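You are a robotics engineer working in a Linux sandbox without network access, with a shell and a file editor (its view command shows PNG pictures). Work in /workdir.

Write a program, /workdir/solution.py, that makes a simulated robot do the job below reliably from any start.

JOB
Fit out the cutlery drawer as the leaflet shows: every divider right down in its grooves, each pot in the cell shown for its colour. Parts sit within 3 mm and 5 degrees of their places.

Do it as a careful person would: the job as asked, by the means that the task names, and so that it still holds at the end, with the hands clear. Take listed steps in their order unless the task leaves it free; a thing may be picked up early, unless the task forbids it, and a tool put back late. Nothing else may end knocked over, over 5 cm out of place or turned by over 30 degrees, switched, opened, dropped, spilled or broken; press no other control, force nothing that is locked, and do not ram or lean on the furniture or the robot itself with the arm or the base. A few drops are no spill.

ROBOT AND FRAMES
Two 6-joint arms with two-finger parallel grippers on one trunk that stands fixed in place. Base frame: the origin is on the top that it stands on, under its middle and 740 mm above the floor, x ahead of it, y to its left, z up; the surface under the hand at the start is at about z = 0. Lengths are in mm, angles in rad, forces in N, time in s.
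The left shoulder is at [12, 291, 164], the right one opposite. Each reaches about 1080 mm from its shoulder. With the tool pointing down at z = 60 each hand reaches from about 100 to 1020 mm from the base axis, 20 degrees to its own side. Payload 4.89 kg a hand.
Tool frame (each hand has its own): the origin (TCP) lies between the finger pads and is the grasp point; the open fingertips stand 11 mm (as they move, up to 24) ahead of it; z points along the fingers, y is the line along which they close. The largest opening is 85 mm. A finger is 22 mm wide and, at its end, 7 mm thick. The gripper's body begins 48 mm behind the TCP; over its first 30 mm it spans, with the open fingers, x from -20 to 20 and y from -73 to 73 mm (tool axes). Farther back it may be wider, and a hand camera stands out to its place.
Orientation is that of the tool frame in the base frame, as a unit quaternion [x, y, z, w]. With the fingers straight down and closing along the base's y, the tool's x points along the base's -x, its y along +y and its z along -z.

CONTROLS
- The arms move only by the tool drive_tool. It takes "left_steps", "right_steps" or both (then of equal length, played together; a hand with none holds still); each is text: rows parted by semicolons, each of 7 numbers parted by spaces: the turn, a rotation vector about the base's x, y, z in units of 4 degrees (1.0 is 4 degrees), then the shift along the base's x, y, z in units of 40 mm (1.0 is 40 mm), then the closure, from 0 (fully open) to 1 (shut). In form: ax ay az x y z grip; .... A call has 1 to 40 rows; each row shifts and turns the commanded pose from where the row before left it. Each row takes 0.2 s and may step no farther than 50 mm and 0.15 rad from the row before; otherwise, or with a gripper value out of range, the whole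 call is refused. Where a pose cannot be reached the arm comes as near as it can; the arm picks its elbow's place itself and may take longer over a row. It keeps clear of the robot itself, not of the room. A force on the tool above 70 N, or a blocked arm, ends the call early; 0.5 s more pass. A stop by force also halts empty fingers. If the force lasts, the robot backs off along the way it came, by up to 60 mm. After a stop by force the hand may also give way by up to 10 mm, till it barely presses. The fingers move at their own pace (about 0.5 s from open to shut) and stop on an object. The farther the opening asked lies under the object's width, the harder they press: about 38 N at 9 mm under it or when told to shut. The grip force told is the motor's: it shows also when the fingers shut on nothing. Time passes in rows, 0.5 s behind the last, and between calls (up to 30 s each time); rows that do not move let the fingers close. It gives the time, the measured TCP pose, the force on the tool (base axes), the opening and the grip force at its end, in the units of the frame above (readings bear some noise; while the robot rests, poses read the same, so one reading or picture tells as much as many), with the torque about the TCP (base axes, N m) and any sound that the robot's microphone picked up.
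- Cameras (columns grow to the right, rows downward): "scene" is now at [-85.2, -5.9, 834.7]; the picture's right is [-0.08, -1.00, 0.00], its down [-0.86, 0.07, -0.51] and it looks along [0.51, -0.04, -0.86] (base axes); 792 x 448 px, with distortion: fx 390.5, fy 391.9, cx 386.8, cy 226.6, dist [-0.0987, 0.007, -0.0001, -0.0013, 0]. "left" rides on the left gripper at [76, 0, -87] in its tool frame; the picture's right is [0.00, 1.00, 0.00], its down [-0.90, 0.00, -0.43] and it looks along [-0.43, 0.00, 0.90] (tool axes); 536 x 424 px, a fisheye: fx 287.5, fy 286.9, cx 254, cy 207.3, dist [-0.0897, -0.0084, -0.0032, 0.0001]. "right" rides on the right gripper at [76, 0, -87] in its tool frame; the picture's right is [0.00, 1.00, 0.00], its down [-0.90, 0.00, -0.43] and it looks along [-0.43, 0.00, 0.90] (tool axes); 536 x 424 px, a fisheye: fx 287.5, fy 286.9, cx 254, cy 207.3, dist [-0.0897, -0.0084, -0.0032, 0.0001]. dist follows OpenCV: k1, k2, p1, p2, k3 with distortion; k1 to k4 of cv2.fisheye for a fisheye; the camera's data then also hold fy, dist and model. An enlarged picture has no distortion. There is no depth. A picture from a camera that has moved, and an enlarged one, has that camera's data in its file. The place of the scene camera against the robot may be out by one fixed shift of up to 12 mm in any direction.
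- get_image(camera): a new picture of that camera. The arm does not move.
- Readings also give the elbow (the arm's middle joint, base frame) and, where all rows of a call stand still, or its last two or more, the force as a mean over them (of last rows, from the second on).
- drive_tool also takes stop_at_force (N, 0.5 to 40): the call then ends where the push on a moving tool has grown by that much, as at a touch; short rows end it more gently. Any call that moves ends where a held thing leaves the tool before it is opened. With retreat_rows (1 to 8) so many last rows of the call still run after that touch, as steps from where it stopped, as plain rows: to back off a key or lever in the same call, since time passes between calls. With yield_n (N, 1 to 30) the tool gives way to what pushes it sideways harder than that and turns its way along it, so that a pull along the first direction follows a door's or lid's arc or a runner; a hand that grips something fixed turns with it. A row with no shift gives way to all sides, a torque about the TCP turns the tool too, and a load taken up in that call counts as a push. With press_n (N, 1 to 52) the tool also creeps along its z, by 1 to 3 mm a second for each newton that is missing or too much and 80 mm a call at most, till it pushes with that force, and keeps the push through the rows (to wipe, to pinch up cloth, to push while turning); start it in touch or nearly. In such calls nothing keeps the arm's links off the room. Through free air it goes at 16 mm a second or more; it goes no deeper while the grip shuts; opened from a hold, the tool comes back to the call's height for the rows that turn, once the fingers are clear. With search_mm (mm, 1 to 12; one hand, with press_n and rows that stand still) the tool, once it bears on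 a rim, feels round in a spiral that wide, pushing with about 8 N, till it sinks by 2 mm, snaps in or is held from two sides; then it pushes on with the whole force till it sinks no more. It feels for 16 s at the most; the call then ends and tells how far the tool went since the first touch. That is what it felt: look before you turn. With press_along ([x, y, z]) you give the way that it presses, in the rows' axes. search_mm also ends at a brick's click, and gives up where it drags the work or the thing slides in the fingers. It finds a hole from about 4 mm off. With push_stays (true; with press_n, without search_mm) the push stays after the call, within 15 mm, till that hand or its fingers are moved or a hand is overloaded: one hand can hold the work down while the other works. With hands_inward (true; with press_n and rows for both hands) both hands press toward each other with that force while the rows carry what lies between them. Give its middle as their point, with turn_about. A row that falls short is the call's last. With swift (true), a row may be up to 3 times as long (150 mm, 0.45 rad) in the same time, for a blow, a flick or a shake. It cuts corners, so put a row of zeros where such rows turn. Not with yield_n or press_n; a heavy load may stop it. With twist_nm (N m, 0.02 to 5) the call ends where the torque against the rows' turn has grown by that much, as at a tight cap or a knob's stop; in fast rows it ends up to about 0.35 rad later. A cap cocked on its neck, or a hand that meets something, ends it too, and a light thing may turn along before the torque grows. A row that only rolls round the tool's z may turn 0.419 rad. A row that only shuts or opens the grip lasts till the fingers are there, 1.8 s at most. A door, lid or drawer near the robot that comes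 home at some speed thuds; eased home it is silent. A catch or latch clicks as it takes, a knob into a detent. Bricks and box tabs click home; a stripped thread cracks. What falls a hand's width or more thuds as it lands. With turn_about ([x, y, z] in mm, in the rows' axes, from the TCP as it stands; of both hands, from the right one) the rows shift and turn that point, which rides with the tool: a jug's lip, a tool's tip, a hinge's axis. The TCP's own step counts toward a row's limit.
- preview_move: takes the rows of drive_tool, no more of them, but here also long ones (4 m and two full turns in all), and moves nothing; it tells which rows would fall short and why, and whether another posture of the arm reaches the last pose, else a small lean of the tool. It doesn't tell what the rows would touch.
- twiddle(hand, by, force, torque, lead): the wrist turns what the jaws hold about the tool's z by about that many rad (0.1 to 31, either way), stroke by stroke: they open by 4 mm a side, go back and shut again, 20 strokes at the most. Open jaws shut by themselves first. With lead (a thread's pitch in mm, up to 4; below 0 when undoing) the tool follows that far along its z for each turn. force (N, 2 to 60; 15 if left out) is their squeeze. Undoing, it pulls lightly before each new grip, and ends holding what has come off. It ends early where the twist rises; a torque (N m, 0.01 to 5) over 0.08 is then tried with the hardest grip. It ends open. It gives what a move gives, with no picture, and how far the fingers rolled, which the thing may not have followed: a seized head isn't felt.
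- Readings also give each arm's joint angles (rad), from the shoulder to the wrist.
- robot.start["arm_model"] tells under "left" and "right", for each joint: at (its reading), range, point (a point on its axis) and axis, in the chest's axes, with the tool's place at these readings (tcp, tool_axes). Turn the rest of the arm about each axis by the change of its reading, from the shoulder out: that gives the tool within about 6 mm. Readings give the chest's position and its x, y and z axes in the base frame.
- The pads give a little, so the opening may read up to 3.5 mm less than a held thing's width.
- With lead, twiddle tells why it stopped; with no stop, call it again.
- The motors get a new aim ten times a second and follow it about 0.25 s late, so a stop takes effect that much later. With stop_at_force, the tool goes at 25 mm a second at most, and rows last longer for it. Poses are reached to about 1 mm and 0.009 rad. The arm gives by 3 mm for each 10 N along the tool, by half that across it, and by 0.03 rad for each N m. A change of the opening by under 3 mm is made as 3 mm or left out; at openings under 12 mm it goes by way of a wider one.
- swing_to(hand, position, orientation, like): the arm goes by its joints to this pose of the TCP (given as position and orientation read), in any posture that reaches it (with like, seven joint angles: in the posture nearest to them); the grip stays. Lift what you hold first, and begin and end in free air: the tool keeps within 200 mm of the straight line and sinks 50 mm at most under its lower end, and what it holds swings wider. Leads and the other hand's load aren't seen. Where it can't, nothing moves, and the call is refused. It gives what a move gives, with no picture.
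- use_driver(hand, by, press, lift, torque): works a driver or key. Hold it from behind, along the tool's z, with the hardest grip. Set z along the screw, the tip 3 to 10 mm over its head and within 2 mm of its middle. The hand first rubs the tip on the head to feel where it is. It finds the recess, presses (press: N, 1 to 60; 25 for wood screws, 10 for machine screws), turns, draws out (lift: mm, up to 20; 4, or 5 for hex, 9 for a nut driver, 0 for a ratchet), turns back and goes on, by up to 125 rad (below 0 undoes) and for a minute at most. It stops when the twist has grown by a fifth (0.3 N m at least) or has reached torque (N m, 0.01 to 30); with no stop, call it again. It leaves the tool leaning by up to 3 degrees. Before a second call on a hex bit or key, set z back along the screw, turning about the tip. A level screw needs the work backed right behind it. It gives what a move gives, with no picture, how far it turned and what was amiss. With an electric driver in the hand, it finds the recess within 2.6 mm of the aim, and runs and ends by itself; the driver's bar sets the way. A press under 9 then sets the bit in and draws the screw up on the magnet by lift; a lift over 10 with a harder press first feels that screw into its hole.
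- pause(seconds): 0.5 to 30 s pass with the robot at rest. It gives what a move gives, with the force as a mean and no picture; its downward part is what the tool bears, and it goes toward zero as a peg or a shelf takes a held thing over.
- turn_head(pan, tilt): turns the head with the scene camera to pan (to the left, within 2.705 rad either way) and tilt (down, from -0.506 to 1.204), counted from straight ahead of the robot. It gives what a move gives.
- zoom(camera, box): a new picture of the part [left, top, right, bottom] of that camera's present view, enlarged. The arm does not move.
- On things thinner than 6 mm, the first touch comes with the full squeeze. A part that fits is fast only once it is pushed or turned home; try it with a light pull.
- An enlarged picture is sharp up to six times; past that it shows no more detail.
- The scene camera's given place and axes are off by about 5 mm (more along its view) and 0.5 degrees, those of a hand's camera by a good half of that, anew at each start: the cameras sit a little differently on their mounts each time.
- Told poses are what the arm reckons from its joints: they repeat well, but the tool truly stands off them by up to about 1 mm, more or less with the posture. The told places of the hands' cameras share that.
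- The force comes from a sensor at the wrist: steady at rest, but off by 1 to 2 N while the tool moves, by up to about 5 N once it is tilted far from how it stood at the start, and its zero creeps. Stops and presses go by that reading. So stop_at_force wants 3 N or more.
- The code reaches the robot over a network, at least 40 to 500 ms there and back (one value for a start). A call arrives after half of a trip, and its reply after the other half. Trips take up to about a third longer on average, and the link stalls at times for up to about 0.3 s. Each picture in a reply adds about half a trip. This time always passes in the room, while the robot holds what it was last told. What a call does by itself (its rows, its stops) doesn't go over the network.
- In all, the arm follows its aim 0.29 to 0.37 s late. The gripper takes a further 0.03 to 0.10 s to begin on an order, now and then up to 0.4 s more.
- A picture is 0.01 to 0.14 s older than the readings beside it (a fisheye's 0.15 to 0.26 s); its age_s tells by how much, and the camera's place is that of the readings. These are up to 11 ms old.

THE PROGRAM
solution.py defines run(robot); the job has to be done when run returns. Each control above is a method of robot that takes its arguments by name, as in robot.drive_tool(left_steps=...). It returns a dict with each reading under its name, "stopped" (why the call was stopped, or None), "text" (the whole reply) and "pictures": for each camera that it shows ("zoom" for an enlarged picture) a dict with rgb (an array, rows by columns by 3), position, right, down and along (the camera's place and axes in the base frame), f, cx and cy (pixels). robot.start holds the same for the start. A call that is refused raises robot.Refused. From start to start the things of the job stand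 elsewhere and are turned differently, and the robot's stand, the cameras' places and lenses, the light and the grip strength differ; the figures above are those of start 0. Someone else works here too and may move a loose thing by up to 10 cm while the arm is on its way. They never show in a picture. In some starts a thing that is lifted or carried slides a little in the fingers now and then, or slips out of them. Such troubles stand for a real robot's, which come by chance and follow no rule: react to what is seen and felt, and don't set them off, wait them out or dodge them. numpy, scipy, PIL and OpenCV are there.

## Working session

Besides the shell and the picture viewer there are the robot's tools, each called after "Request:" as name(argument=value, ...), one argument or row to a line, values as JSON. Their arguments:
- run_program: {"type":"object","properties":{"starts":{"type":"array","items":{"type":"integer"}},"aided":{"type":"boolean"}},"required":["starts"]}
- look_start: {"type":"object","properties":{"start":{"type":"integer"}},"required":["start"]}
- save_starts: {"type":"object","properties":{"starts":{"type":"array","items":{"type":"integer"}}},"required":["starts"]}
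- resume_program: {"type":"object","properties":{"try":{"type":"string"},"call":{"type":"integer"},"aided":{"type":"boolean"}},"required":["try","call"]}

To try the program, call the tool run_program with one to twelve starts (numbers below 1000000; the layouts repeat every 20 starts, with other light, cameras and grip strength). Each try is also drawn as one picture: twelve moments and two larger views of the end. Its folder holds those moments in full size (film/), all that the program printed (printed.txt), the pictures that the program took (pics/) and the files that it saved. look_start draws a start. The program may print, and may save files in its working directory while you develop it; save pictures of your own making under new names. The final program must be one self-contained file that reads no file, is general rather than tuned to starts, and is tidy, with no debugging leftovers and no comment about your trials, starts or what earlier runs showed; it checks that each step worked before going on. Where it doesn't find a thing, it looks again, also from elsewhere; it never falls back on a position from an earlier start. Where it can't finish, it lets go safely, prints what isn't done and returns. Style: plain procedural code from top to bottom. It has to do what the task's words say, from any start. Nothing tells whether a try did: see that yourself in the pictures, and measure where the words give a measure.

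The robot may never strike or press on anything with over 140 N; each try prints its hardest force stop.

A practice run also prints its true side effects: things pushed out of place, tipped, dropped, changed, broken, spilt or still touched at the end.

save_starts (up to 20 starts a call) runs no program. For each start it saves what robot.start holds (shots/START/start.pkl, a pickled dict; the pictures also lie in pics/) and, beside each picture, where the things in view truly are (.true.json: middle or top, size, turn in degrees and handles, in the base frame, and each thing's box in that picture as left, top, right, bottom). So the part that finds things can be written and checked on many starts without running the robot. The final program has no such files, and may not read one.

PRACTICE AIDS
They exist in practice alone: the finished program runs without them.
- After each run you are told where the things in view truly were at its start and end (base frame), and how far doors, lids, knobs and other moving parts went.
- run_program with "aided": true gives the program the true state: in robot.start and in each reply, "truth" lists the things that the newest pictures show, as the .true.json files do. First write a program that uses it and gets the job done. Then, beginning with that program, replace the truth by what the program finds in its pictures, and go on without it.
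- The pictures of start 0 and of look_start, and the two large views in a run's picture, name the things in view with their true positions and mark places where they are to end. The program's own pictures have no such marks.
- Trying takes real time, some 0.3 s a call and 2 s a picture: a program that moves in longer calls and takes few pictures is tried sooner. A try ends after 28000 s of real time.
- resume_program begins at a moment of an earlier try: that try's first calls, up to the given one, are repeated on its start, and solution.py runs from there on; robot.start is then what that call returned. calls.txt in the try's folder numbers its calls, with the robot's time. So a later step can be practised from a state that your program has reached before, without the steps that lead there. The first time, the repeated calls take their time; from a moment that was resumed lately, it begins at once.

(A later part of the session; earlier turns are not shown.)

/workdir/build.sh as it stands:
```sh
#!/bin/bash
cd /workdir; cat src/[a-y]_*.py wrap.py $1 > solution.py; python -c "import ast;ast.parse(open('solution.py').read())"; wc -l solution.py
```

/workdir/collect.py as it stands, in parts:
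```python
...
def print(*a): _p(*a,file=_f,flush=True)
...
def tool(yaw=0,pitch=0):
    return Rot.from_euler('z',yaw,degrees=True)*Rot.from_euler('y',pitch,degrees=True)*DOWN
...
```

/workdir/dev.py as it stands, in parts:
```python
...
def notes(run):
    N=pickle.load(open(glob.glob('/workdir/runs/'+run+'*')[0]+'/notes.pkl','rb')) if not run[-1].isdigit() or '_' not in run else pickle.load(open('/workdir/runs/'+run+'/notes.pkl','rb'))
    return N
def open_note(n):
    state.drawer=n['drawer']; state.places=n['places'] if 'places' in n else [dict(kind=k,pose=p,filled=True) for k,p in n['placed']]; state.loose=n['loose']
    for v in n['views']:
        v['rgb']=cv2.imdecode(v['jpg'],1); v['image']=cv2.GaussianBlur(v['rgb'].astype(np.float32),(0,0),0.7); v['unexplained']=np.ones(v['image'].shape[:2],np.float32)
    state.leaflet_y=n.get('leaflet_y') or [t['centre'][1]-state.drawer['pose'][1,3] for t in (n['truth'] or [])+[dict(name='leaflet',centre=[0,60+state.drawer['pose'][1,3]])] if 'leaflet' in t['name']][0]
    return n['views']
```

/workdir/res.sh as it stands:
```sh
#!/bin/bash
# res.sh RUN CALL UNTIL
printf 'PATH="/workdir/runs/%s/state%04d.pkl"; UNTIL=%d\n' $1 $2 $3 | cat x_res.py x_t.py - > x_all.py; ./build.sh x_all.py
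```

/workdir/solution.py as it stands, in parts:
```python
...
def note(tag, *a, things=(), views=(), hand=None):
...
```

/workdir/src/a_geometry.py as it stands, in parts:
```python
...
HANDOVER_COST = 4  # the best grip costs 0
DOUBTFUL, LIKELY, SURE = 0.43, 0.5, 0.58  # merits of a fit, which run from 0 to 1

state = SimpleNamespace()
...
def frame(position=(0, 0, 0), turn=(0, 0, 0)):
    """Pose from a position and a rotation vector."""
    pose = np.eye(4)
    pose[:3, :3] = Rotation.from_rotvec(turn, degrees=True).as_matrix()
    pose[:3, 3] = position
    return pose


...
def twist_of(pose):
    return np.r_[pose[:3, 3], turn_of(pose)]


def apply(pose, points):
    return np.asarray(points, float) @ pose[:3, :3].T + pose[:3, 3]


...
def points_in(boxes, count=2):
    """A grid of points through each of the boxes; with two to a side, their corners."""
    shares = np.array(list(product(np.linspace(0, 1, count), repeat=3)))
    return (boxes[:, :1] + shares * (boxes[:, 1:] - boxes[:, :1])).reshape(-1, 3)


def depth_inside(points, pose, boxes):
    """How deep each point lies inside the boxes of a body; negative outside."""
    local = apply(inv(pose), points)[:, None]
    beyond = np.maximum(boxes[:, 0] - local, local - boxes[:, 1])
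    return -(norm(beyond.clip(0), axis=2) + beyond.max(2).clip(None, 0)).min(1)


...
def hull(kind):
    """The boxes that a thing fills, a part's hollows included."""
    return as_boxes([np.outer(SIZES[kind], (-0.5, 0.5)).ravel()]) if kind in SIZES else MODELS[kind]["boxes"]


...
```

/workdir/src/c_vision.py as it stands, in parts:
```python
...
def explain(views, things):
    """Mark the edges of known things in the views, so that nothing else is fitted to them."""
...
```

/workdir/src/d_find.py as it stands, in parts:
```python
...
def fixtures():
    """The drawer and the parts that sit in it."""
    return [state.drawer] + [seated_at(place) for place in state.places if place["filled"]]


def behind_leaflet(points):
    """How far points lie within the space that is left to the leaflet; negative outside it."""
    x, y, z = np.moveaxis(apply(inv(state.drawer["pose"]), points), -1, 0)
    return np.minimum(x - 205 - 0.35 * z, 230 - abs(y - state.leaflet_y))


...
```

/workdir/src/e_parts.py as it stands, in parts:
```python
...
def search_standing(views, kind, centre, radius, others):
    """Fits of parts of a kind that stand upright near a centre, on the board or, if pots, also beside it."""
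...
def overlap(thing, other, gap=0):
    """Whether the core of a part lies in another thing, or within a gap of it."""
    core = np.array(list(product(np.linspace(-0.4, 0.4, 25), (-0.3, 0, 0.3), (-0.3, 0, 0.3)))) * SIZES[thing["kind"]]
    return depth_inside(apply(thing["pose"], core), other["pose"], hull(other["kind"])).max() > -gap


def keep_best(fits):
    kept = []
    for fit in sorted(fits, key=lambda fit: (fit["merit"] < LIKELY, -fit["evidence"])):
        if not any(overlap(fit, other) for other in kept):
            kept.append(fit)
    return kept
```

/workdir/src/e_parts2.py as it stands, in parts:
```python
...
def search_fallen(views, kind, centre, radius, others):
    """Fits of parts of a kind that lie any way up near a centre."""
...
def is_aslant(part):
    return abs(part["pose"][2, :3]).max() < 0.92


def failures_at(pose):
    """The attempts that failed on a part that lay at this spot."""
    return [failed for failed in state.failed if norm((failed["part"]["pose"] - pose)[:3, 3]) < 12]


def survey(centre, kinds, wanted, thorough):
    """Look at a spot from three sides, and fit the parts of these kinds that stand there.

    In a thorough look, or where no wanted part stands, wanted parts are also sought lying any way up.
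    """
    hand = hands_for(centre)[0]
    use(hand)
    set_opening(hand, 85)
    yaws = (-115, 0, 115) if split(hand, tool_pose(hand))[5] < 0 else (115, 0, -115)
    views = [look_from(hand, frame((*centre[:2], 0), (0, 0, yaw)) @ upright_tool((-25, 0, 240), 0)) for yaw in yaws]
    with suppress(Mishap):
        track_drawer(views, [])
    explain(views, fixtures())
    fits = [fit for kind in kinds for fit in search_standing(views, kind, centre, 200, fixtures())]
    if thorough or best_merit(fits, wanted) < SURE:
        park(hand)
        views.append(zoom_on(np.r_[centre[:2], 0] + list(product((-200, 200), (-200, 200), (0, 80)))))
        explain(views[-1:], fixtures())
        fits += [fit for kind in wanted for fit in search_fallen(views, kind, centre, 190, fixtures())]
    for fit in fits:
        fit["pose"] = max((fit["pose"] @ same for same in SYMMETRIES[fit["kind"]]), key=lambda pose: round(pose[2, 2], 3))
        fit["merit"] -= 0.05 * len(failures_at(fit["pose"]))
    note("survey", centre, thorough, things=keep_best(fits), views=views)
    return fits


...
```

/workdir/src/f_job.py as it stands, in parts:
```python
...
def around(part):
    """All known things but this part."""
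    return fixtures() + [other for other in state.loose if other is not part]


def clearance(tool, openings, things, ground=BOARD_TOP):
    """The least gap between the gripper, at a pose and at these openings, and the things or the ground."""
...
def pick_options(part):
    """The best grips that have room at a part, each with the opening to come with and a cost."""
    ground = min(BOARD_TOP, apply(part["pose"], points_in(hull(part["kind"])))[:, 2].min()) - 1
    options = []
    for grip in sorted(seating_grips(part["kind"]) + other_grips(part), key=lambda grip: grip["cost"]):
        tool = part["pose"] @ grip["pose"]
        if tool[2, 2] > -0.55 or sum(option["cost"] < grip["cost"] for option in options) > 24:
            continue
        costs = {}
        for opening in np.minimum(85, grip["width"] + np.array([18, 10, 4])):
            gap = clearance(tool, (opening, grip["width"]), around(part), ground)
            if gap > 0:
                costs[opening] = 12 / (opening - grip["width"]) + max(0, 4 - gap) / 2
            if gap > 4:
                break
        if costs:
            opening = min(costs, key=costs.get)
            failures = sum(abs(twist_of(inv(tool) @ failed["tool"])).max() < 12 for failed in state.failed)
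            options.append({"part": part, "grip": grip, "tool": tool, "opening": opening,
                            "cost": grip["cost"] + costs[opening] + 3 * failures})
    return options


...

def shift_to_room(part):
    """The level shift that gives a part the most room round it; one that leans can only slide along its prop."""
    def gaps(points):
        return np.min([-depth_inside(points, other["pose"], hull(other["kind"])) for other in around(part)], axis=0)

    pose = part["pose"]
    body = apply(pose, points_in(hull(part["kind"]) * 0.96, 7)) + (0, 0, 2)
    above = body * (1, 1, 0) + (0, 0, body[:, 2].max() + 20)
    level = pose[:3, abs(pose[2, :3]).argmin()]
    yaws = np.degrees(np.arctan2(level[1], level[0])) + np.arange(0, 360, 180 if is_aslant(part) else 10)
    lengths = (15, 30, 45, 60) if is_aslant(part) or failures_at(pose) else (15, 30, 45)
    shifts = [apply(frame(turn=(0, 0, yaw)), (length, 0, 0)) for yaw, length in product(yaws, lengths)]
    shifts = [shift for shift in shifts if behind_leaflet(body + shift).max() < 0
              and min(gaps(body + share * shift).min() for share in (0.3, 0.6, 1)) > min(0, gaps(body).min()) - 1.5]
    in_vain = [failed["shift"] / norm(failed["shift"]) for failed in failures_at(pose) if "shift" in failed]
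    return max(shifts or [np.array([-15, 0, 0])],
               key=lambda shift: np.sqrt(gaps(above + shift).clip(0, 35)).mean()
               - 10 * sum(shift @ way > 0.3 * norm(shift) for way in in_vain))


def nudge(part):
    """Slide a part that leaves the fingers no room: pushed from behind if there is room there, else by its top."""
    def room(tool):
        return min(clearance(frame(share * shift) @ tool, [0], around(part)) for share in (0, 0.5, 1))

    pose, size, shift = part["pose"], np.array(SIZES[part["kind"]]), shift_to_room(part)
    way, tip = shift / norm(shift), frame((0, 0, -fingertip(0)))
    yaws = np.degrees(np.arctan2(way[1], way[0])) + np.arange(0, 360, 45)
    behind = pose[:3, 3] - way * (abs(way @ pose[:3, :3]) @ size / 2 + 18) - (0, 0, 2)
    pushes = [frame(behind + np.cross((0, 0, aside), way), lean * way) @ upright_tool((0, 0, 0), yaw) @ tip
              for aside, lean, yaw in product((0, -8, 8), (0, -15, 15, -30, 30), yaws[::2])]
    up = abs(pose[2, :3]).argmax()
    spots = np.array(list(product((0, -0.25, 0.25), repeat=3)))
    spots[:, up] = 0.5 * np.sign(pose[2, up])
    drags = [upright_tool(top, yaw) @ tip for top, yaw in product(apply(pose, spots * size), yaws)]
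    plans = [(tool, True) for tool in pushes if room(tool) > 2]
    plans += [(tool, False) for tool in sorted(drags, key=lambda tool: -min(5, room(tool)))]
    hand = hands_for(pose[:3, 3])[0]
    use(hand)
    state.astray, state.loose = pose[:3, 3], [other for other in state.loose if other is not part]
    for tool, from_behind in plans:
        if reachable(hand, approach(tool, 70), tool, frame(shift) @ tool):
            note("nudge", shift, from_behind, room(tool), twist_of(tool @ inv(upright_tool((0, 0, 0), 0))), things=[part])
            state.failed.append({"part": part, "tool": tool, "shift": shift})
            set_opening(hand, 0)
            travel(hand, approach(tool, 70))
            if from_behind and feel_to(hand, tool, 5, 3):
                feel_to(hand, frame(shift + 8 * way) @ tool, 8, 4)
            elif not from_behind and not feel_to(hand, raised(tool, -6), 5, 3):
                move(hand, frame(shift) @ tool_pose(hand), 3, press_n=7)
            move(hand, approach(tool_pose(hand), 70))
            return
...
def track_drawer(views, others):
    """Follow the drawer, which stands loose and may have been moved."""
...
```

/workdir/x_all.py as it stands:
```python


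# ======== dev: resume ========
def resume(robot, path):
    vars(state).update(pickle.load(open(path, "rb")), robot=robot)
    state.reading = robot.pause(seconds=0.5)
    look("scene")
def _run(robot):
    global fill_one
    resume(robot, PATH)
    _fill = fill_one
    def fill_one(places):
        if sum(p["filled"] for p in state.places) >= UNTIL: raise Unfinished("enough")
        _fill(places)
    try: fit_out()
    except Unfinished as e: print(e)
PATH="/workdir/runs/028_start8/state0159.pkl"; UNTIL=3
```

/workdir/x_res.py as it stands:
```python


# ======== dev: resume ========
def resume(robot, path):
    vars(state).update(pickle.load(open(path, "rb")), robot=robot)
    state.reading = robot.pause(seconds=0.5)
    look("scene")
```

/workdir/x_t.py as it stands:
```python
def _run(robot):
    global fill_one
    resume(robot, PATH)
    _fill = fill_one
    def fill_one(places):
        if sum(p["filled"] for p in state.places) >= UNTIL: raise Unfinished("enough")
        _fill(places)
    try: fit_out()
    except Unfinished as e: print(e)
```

```bash
cd /workdir; export OMP_NUM_THREADS=1 OPENBLAS_NUM_THREADS=1; python - <<'E'
s=open('src/e_parts2.py').read()
s=s.replace('''        explain(views[-1:], fixtures())
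        fits += [fit for kind in wanted for fit in search_fallen(views, kind, centre, 190, fixtures())]
''','''        known = fixtures() + [fit for fit in keep_best(fits) if fit["merit"] > CERTAIN]
        explain(views, known)
        fits += [fit for kind in wanted for fit in search_fallen(views, kind, centre, 190, known)]
''')
s=s.replace('''0.05 * len(failures_at(fit["pose"]))''','''0.05 * len(failures_at(fit["pose"])) * (fit["merit"] < CERTAIN)''')
s=s.replace('.max() < 0.92','.max() < 0.98')
open('src/e_parts2.py','w').write(s)
s=open('src/a_geometry.py').read()
s=s.replace('DOUBTFUL, LIKELY, SURE = 0.43, 0.5, 0.58 ','DOUBTFUL, LIKELY, SURE, CERTAIN = 0.43, 0.5, 0.58, 0.62 ')
open('src/a_geometry.py','w').write(s)
s=open('src/e_parts.py').read()
s=s.replace('''        if not any(overlap(fit, other) for other in kept):''','''        if not any(overlap(fit, other, -1.5) for other in kept):''')
open('src/e_parts.py','w').write(s)
s=open('src/f_job.py').read()
a=s.index('def shift_to_room'); b=s.index('def nudge')
s=s[:a]+'''def shift_to_room(part):
    """The level shift that gives a part the most room round it; one that leans slides best along its prop."""
    def gaps(points):
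        return np.min([-depth_inside(points, other["pose"], hull(other["kind"])) for other in around(part)], axis=0)

    def worth(shift):
        way = shift / norm(shift)
        gain = np.sqrt(gaps(above + shift).clip(0, 35)).mean() - np.sqrt(gaps(above).clip(0, 35)).mean()
        in_vain = sum(failed["way"] @ way > 0.3 for failed in failures_at(pose) if "way" in failed)
        return gain * (0.1 if is_aslant(part) and abs(way @ level) < 0.99 * norm(level) else 1) - 10 * in_vain

    pose = part["pose"]
    body = apply(pose, points_in(hull(part["kind"]) * 0.96, 7)) + (0, 0, 2)
    above = body * (1, 1, 0) + (0, 0, body[:, 2].max() + 20)
    level = pose[:3, abs(pose[2, :3]).argmin()] * (1, 1, 0)
    shifts = [apply(frame(turn=(0, 0, yaw)), length * level / norm(level))
              for yaw, length in product(range(0, 360, 10), (15, 30, 45, 60)) if length < 60 or yaw % 180 == 0]
    shifts = [shift for shift in shifts if behind_leaflet(body + shift).max() < 0
              and min(gaps(body + share * shift).min() for share in (0.3, 0.6, 1)) > min(0, gaps(body).min()) - 1.5]
    return max(shifts or [np.array([-15, 0, 0])], key=worth)


'''+s[b:]
s=s.replace('''    behind = pose[:3, 3] - way * (abs(way @ pose[:3, :3]) @ size / 2 + 18) - (0, 0, 2)
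''','''    behind = pose[:3, 3] - way * (0.5 / max(abs(way @ pose[:3, :3]) / size) + 18) - (0, 0, 2)
''')
s=s.replace('''for tool in pushes if room(tool) > 2]''','''for tool in pushes if room(tool) > 2 and clearance(tool, [0], [part]) > 1]''')
s=s.replace('''"tool": tool, "shift": shift})''','''"tool": tool, "way": way})''')
s=s.replace('''            failures = sum(abs(twist_of(inv(tool) @ failed["tool"])).max() < 12 for failed in state.failed)''','''            failures = sum(norm((tool - failed["tool"])[:3, 3]) < 22 and abs(tool[:3, 1] @ failed["tool"][:3, 1]) > 0.9
                           for failed in state.failed)''')
open('src/f_job.py','w').write(s)
E
cat > t23.py <<'E'
from dev import *
for r,i,c in (('031_start10',0,(373.92,115.41,145)),('031_start10',4,(371.68,118.89,31)),('032_start8',36,(416,312,32)),('030_start10',16,(376,116,17)),('030_start10',17,(366,219,17))):
    n=notes(r)[i]; V=open_note(n); track_drawer(V[:3],[]); explain(V[:3],fixtures()); c=np.array(c); t=time.process_time()
    fits=[f for k in ('lengthwise divider','cross divider') for f in search_standing(V[:3],k,c,200,fixtures())]
    known = fixtures() + [fit for fit in keep_best(fits) if fit["merit"] > CERTAIN]
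    explain(V,known); fits+=search_fallen(V,'lengthwise divider',c,190,known)
    print(r,i,len(known)-len(fixtures()),'%.0fs'%(time.process_time()-t),[(t['centre'],t['tilt']) for t in n['truth'] if t['name']=='lengthwise divider'])
    for f in keep_best(fits)[:4]: print('   ',f['kind'],twist_of(f['pose']).round(),'%.2f %.2f %.2f'%(f['support'],f['weakest'],f['merit']))
E
python t23.py
```

```text
031_start10 0 1 42s [([375.0, -142.0, 45.0], 0), ([375.0, -65.0, 45.0], 0), ([371.0, 119.0, 31.0], 51)]
    lengthwise divider [372. 119.  31.  51.   0.   0.] 0.78 0.65 0.78
    cross divider [371. 290.  37.   0.   0.  -0.] 0.78 0.77 0.78
    lengthwise divider [360.  97.  36.  -1.   0.   0.] 0.53 0.32 0.52
    lengthwise divider [ 348.  270.   73. -158.    1.    7.] 0.53 0.09 0.29
031_start10 4 1 44s [([376.0, -143.0, 45.0], 0), ([375.0, -66.0, 45.0], 0), ([428.0, 119.0, 30.0], 54)]
    lengthwise divider [429. 118.  30.  54.  -0.  -0.] 0.75 0.50 0.70
    cross divider [371. 290.  37.   0.   0.  -0.] 0.76 0.75 0.76
    lengthwise divider [ 335.  270.   73.   -0. -170.  -33.] 0.50 0.11 0.31
    lengthwise divider [413.  96.  36.  -0.  -0.   0.] 0.35 0.24 0.35
032_start8 36 0 47s [([375.0, -93.0, 45.0], 0), ([376.0, -15.0, 45.0], 0), ([416.0, 312.0, 33.0], 71)]
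    lengthwise divider [416. 312.  33. -69.  -4.  -2.] 0.72 0.52 0.72
    lengthwise divider [ 411.  344.   33. -158.   -2.   -5.] 0.47 0.19 0.39
    lengthwise divider [353. 325.  76.  -2. 173.  34.] 0.44 0.17 0.37
    cross divider [374. 389.  37.   0.  -0.   0.] 0.31 0.11 0.31
030_start10 16 1 36s [([380.0, -141.0, 45.0], 0), ([379.0, -63.0, 45.0], 0), ([380.0, 124.0, 17.0], 90)]
    cross divider [375. 299.  37.   0.  -0.  -0.] 0.74 0.64 0.74
    cross divider [560. 146.  37.   0.   0.   5.] 0.38 0.22 0.37
    lengthwise divider [348. 286.  84.   4. 173.  28.] 0.37 0.08 0.28
    lengthwise divider [330. 276.  37.  -0.   0.   8.] 0.36 0.29 0.36
030_start10 17 1 39s [([380.0, -141.0, 45.0], 0), ([379.0, -63.0, 45.0], 0), ([380.0, 124.0, 17.0], 90)]
    cross divider [375. 298.  37.  -0.   0.  -0.] 0.75 0.72 0.75
    lengthwise divider [381. 125.  17.  90.   0.  -1.] 0.66 0.63 0.66
    lengthwise divider [529. 191.  38. 115. 115.  22.] 0.59 0.31 0.51
    lengthwise divider [377. 130.  40.  78.   2.   1.] 0.44 0.36 0.44
```

```bash
cd /workdir; ./res.sh 028_start8 159 4
```

```text
1599 solution.py
```

Request:
resume_program(
  try="028_start8",
  call=159,
  aided=true,
)

```text
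start 8: the program ran to its end; ended at 843 s after 140 calls; force stops 0; side effects: none; picture: runs/033_start8/film.png
truly, at the start (base frame, mm): lengthwise divider middle [370.0, 205.0, 37.0], turned -90.0 degrees; lengthwise divider middle [370.0, 250.0, 37.0], turned -90.0 degrees; lengthwise divider middle [370.0, 295.0, 37.0], turned -90.0 degrees; cross divider middle [370.0, 340.0, 37.0], turned 0.0 degrees; short divider middle [260.0, -265.0, 37.0], turned -90.0 degrees; short divider middle [305.0, -265.0, 37.0], turned -90.0 degrees; short divider middle [350.0, -265.0, 37.0], turned -90.0 degrees; green pot middle [410.0, -265.0, 39.0], turned -90.0 degrees; white pot middle [521.0, -285.0, 39.0], turned -31.0 degrees; green pot middle [486.0, -450.0, 27.0], turned -1.0 degrees; white pot middle [410.0, -365.0, 39.0], turned -90.0 degrees; cutlery drawer leaflet middle [675.0, 4.0, 133.0], turned -93.0 degrees; orange t-shirt middle [672.0, -433.0, 44.0], its own corners (two of the hem, then the upper outer ends) [[680.0, -527.0, 3.0], [654.0, -423.0, 2.0], [801.0, -514.0, 12.0], [613.0, -502.0, 1.0]], the middle of its top edge [704.0, -323.0, 5.0], 12% lying open; drawer box middle [366.0, -15.0, 52.0], turned -90.0 degrees; drawer parts board middle [370.0, -15.0, 13.0], turned -90.0 degrees
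truly, at the end (base frame, mm): lengthwise divider middle [375.0, -92.0, 45.0], turned -90.0 degrees; lengthwise divider middle [375.0, -14.0, 45.0], turned -90.0 degrees; lengthwise divider middle [375.0, 63.0, 45.0], turned -90.0 degrees; cross divider middle [433.0, -15.0, 45.0], turned -90.0 degrees; short divider middle [260.0, -264.0, 37.0], turned -90.0 degrees; short divider middle [305.0, -264.0, 37.0], turned -90.0 degrees; short divider middle [350.0, -264.0, 37.0], turned -90.0 degrees; green pot middle [410.0, -264.0, 39.0], turned -90.0 degrees; white pot middle [521.0, -284.0, 39.0], turned -31.0 degrees; green pot middle [486.0, -450.0, 27.0], turned -1.0 degrees; white pot middle [410.0, -364.0, 39.0], turned -90.0 degrees; drawer box middle [366.0, -14.0, 52.0], turned -90.0 degrees; drawer parts board middle [370.0, -14.0, 13.0], turned -90.0 degrees; cutlery drawer leaflet middle [675.0, 4.0, 133.0], turned -93.0 degrees; orange t-shirt middle [672.0, -433.0, 44.0], its own corners (two of the hem, then the upper outer ends) [[680.0, -527.0, 3.0], [654.0, -423.0, 2.0], [801.0, -514.0, 12.0], [613.0, -502.0, 1.0]], the middle of its top edge [704.0, -323.0, 5.0], 12% lying open
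Trying again: a lengthwise divider left the fingers no room.
Trying again: a lengthwise divider left the fingers no room.
enough
end t=842 calls 140 cpu 160 placed 4
```

```bash
cd /workdir; grep -v "merit 0.[0-4]" runs/033_start8/log.txt | cut -c1-190 | head -60
```

```text
[0] survey t=444 call 15 cpu 47: [371.07 268.69 146.02] True
      length [370.  312.4  34.9] yaw 0.1 tilt 70.7 support 0.76 merit 0.76 err [-0.   0.4 -0.1] true yaw -90.0 tilt 71
[1] nudge t=444 call 16 cpu 51: [-60.   -0.1   0. ] True 10.548438627848501 [511.5  312.65  56.55   0.     0.   -89.9 ]
      length [370.  312.4  34.9] yaw 0.1 tilt 70.7 support 0.76 merit 0.76 err [-0.   0.4 -0.1] true yaw -90.0 tilt 71
[2] mishap t=494 call 23 cpu 51: a lengthwise divider left the fingers no room
[3] survey t=541 call 37 cpu 101: [370.   312.4   34.92] True
      length [354.3 312.5  35.2] yaw 0.0 tilt 69.5 support 0.67 merit 0.67 err [0.3 0.5 0.2] true yaw -90.0 tilt 71
[4] nudge t=541 call 38 cpu 105: [-60.    -0.03   0.  ] True 10.815166564683688 [495.78 312.55  56.8    0.     0.   -89.97]
      length [354.3 312.5  35.2] yaw 0.0 tilt 69.5 support 0.67 merit 0.67 err [0.3 0.5 0.2] true yaw -90.0 tilt 71
[5] mishap t=593 call 45 cpu 105: a lengthwise divider left the fingers no room
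[6] survey t=640 call 59 cpu 151: [354.28 312.47  35.17] True
      length [308.  311.8  33.5] yaw -0.4 tilt 71.8 support 0.64 merit 0.60 err [ 0.  -0.2 -0.5] true yaw -74.0 tilt 74
[7] grip t=640 call 60 cpu 153: 13.2 left 50.000000000000036 68.00000000000003 [109.09 -16.7   -0.   -89.44  11.77 -11.77]
      length [308.  311.8  33.5] yaw -0.4 tilt 71.8 support 0.64 merit 0.60 err [ 0.  -0.2 -0.5] true yaw -74.0 tilt 74
[8] close look t=677 call 64 cpu 153: 0.8772725799963587 [ 0.28  0.25  0.27  0.04  0.01 -0.55]
      length [308.3 312.2  33.3] yaw -0.6 tilt 71.8 support 0.77 err [ 0.3  0.2 -0.7] true yaw -74.0 tilt 74
[9] meeting t=708 call 77 cpu 155: [-0.68 -0.41 -1.01 -1.34 -0.11  0.68] [-109.09  -16.7    -0.     15.7  -119.27 -119.27] [ -0.     0.    18.98 180.     0.     0.  ]
      length [426.3 -13.6 219.6] yaw -162.1 tilt 44.2 support 0.82 err [-0.7 -0.6  0.6] true yaw 111.0 tilt 45
[10] handed t=735 call 86 cpu 155: lengthwise divider
[11] drawer seen t=753 call 95 cpu 156: [0.79, 0.78, 0.73] [-0.3  -1.8  -0.35 -0.03  0.16 -0.13] [-0.29 -0.59  0.29 -0.04  0.01 -0.  ] [-0.62 -0.08 -0.19  0.01  0.13  0.  ]
[12] held t=753 call 95 cpu 156: [0.84, 0.81, 0.71] [-0.43 -0.34 -0.77  0.05 -0.16 -0.11]
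      length [376.9  62.2 122.1] yaw 0.4 tilt 0.1 support 0.79 err [-0.1  0.2  0.1] true yaw -90.0 tilt 0
[13] settled t=768 call 102 cpu 156: [-0.07  0.07 -0.74  0.08 -0.22  0.02]
[14] lowered t=771 call 103 cpu 156: -0.1 [ 0.53 -0.23 -0.   -0.03  0.01  0.13] [0.5, -0.4, 0.6] [0.02, -0.05, -0.01]
[15] seated t=778 call 110 cpu 158: 0.81 0.82 0.88 lengthwise divider [ 0.65  0.18  0.14 -0.02 -0.25 -0.16]
[16] inspect t=778 call 110 cpu 158: [ 0.65  0.18  0.14 -0.02 -0.25 -0.16]
      length [375.9  62.5  45.1] yaw -0.1 tilt 0.3 support 0.82 err [ 0.9 -0.5  0.1] true yaw -90.0 tilt 0
[17] grip t=792 call 114 cpu 158: 2.2 left 10 28 [-30.     0.   -18.98   0.     0.     0.  ]
      cross  [370.4 339.7  36.8] yaw 0.1 tilt 0.4 support 0.62 merit 0.62 err [ 1.4 -2.3 -0.2] true yaw 0.0 tilt 7
[18] close look t=798 call 118 cpu 158: 0.8840221490710973 [-1.21  5.77 -0.15 -0.   -0.09 -0.16]
      cross  [369.2 345.5  36.7] yaw -0.0 tilt 0.5 support 0.72 err [ 0.2  3.5 -0.3] true yaw 0.0 tilt 7
[19] drawer seen t=822 call 129 cpu 159: [0.69, 0.88] [-0.08 -0.51 -0.45 -0.02 -0.04 -0.03] [-0.22  0.18  0.83  0.03  0.01 -0.02]
[20] held t=822 call 129 cpu 159: [0.62, 0.78] [ 1.03  0.48  0.96  0.14 -0.17 -0.01]
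      cross  [434.  -15.9 124.4] yaw -89.8 tilt 0.6 support 0.79 err [1.  0.1 0.4] true yaw -90.0 tilt 0
[21] settled t=831 call 133 cpu 159: [ 0.15 -0.17  0.21  0.31 -0.11 -0.01]
[22] lowered t=835 call 134 cpu 159: 0.3 [-0.35  0.03 -0.    0.31 -0.11  0.07] [-0.4, 1.0, 0.0] [-0.27, -0.05, -0.03]
[23] seated t=842 call 140 cpu 160: 0.84 0.84 0.91 cross divider [ 0.43 -0.09  0.09 -0.39 -0.09  0.08]
[24] inspect t=842 call 140 cpu 160: [ 0.43 -0.09  0.09 -0.39 -0.09  0.08]
      cross  [433.2 -14.   45.1] yaw 90.2 tilt 0.4 support 0.84 err [0.2 1.  0.1] true yaw -90.0 tilt 0
```

```bash
cd /workdir; rm -rf bak4; cp -r src bak4; cat > final.sh <<'E'
#!/bin/bash
cd /workdir; cat src/[a-y]_*.py | grep -v '^ *note(' > solution.py; python -c "import ast;ast.parse(open('solution.py').read())"; grep -n "note" solution.py; wc -l solution.py; awk 'length>120' solution.py | wc -l
E
chmod +x final.sh; ./final.sh
```

```text
1507 solution.py
14
```

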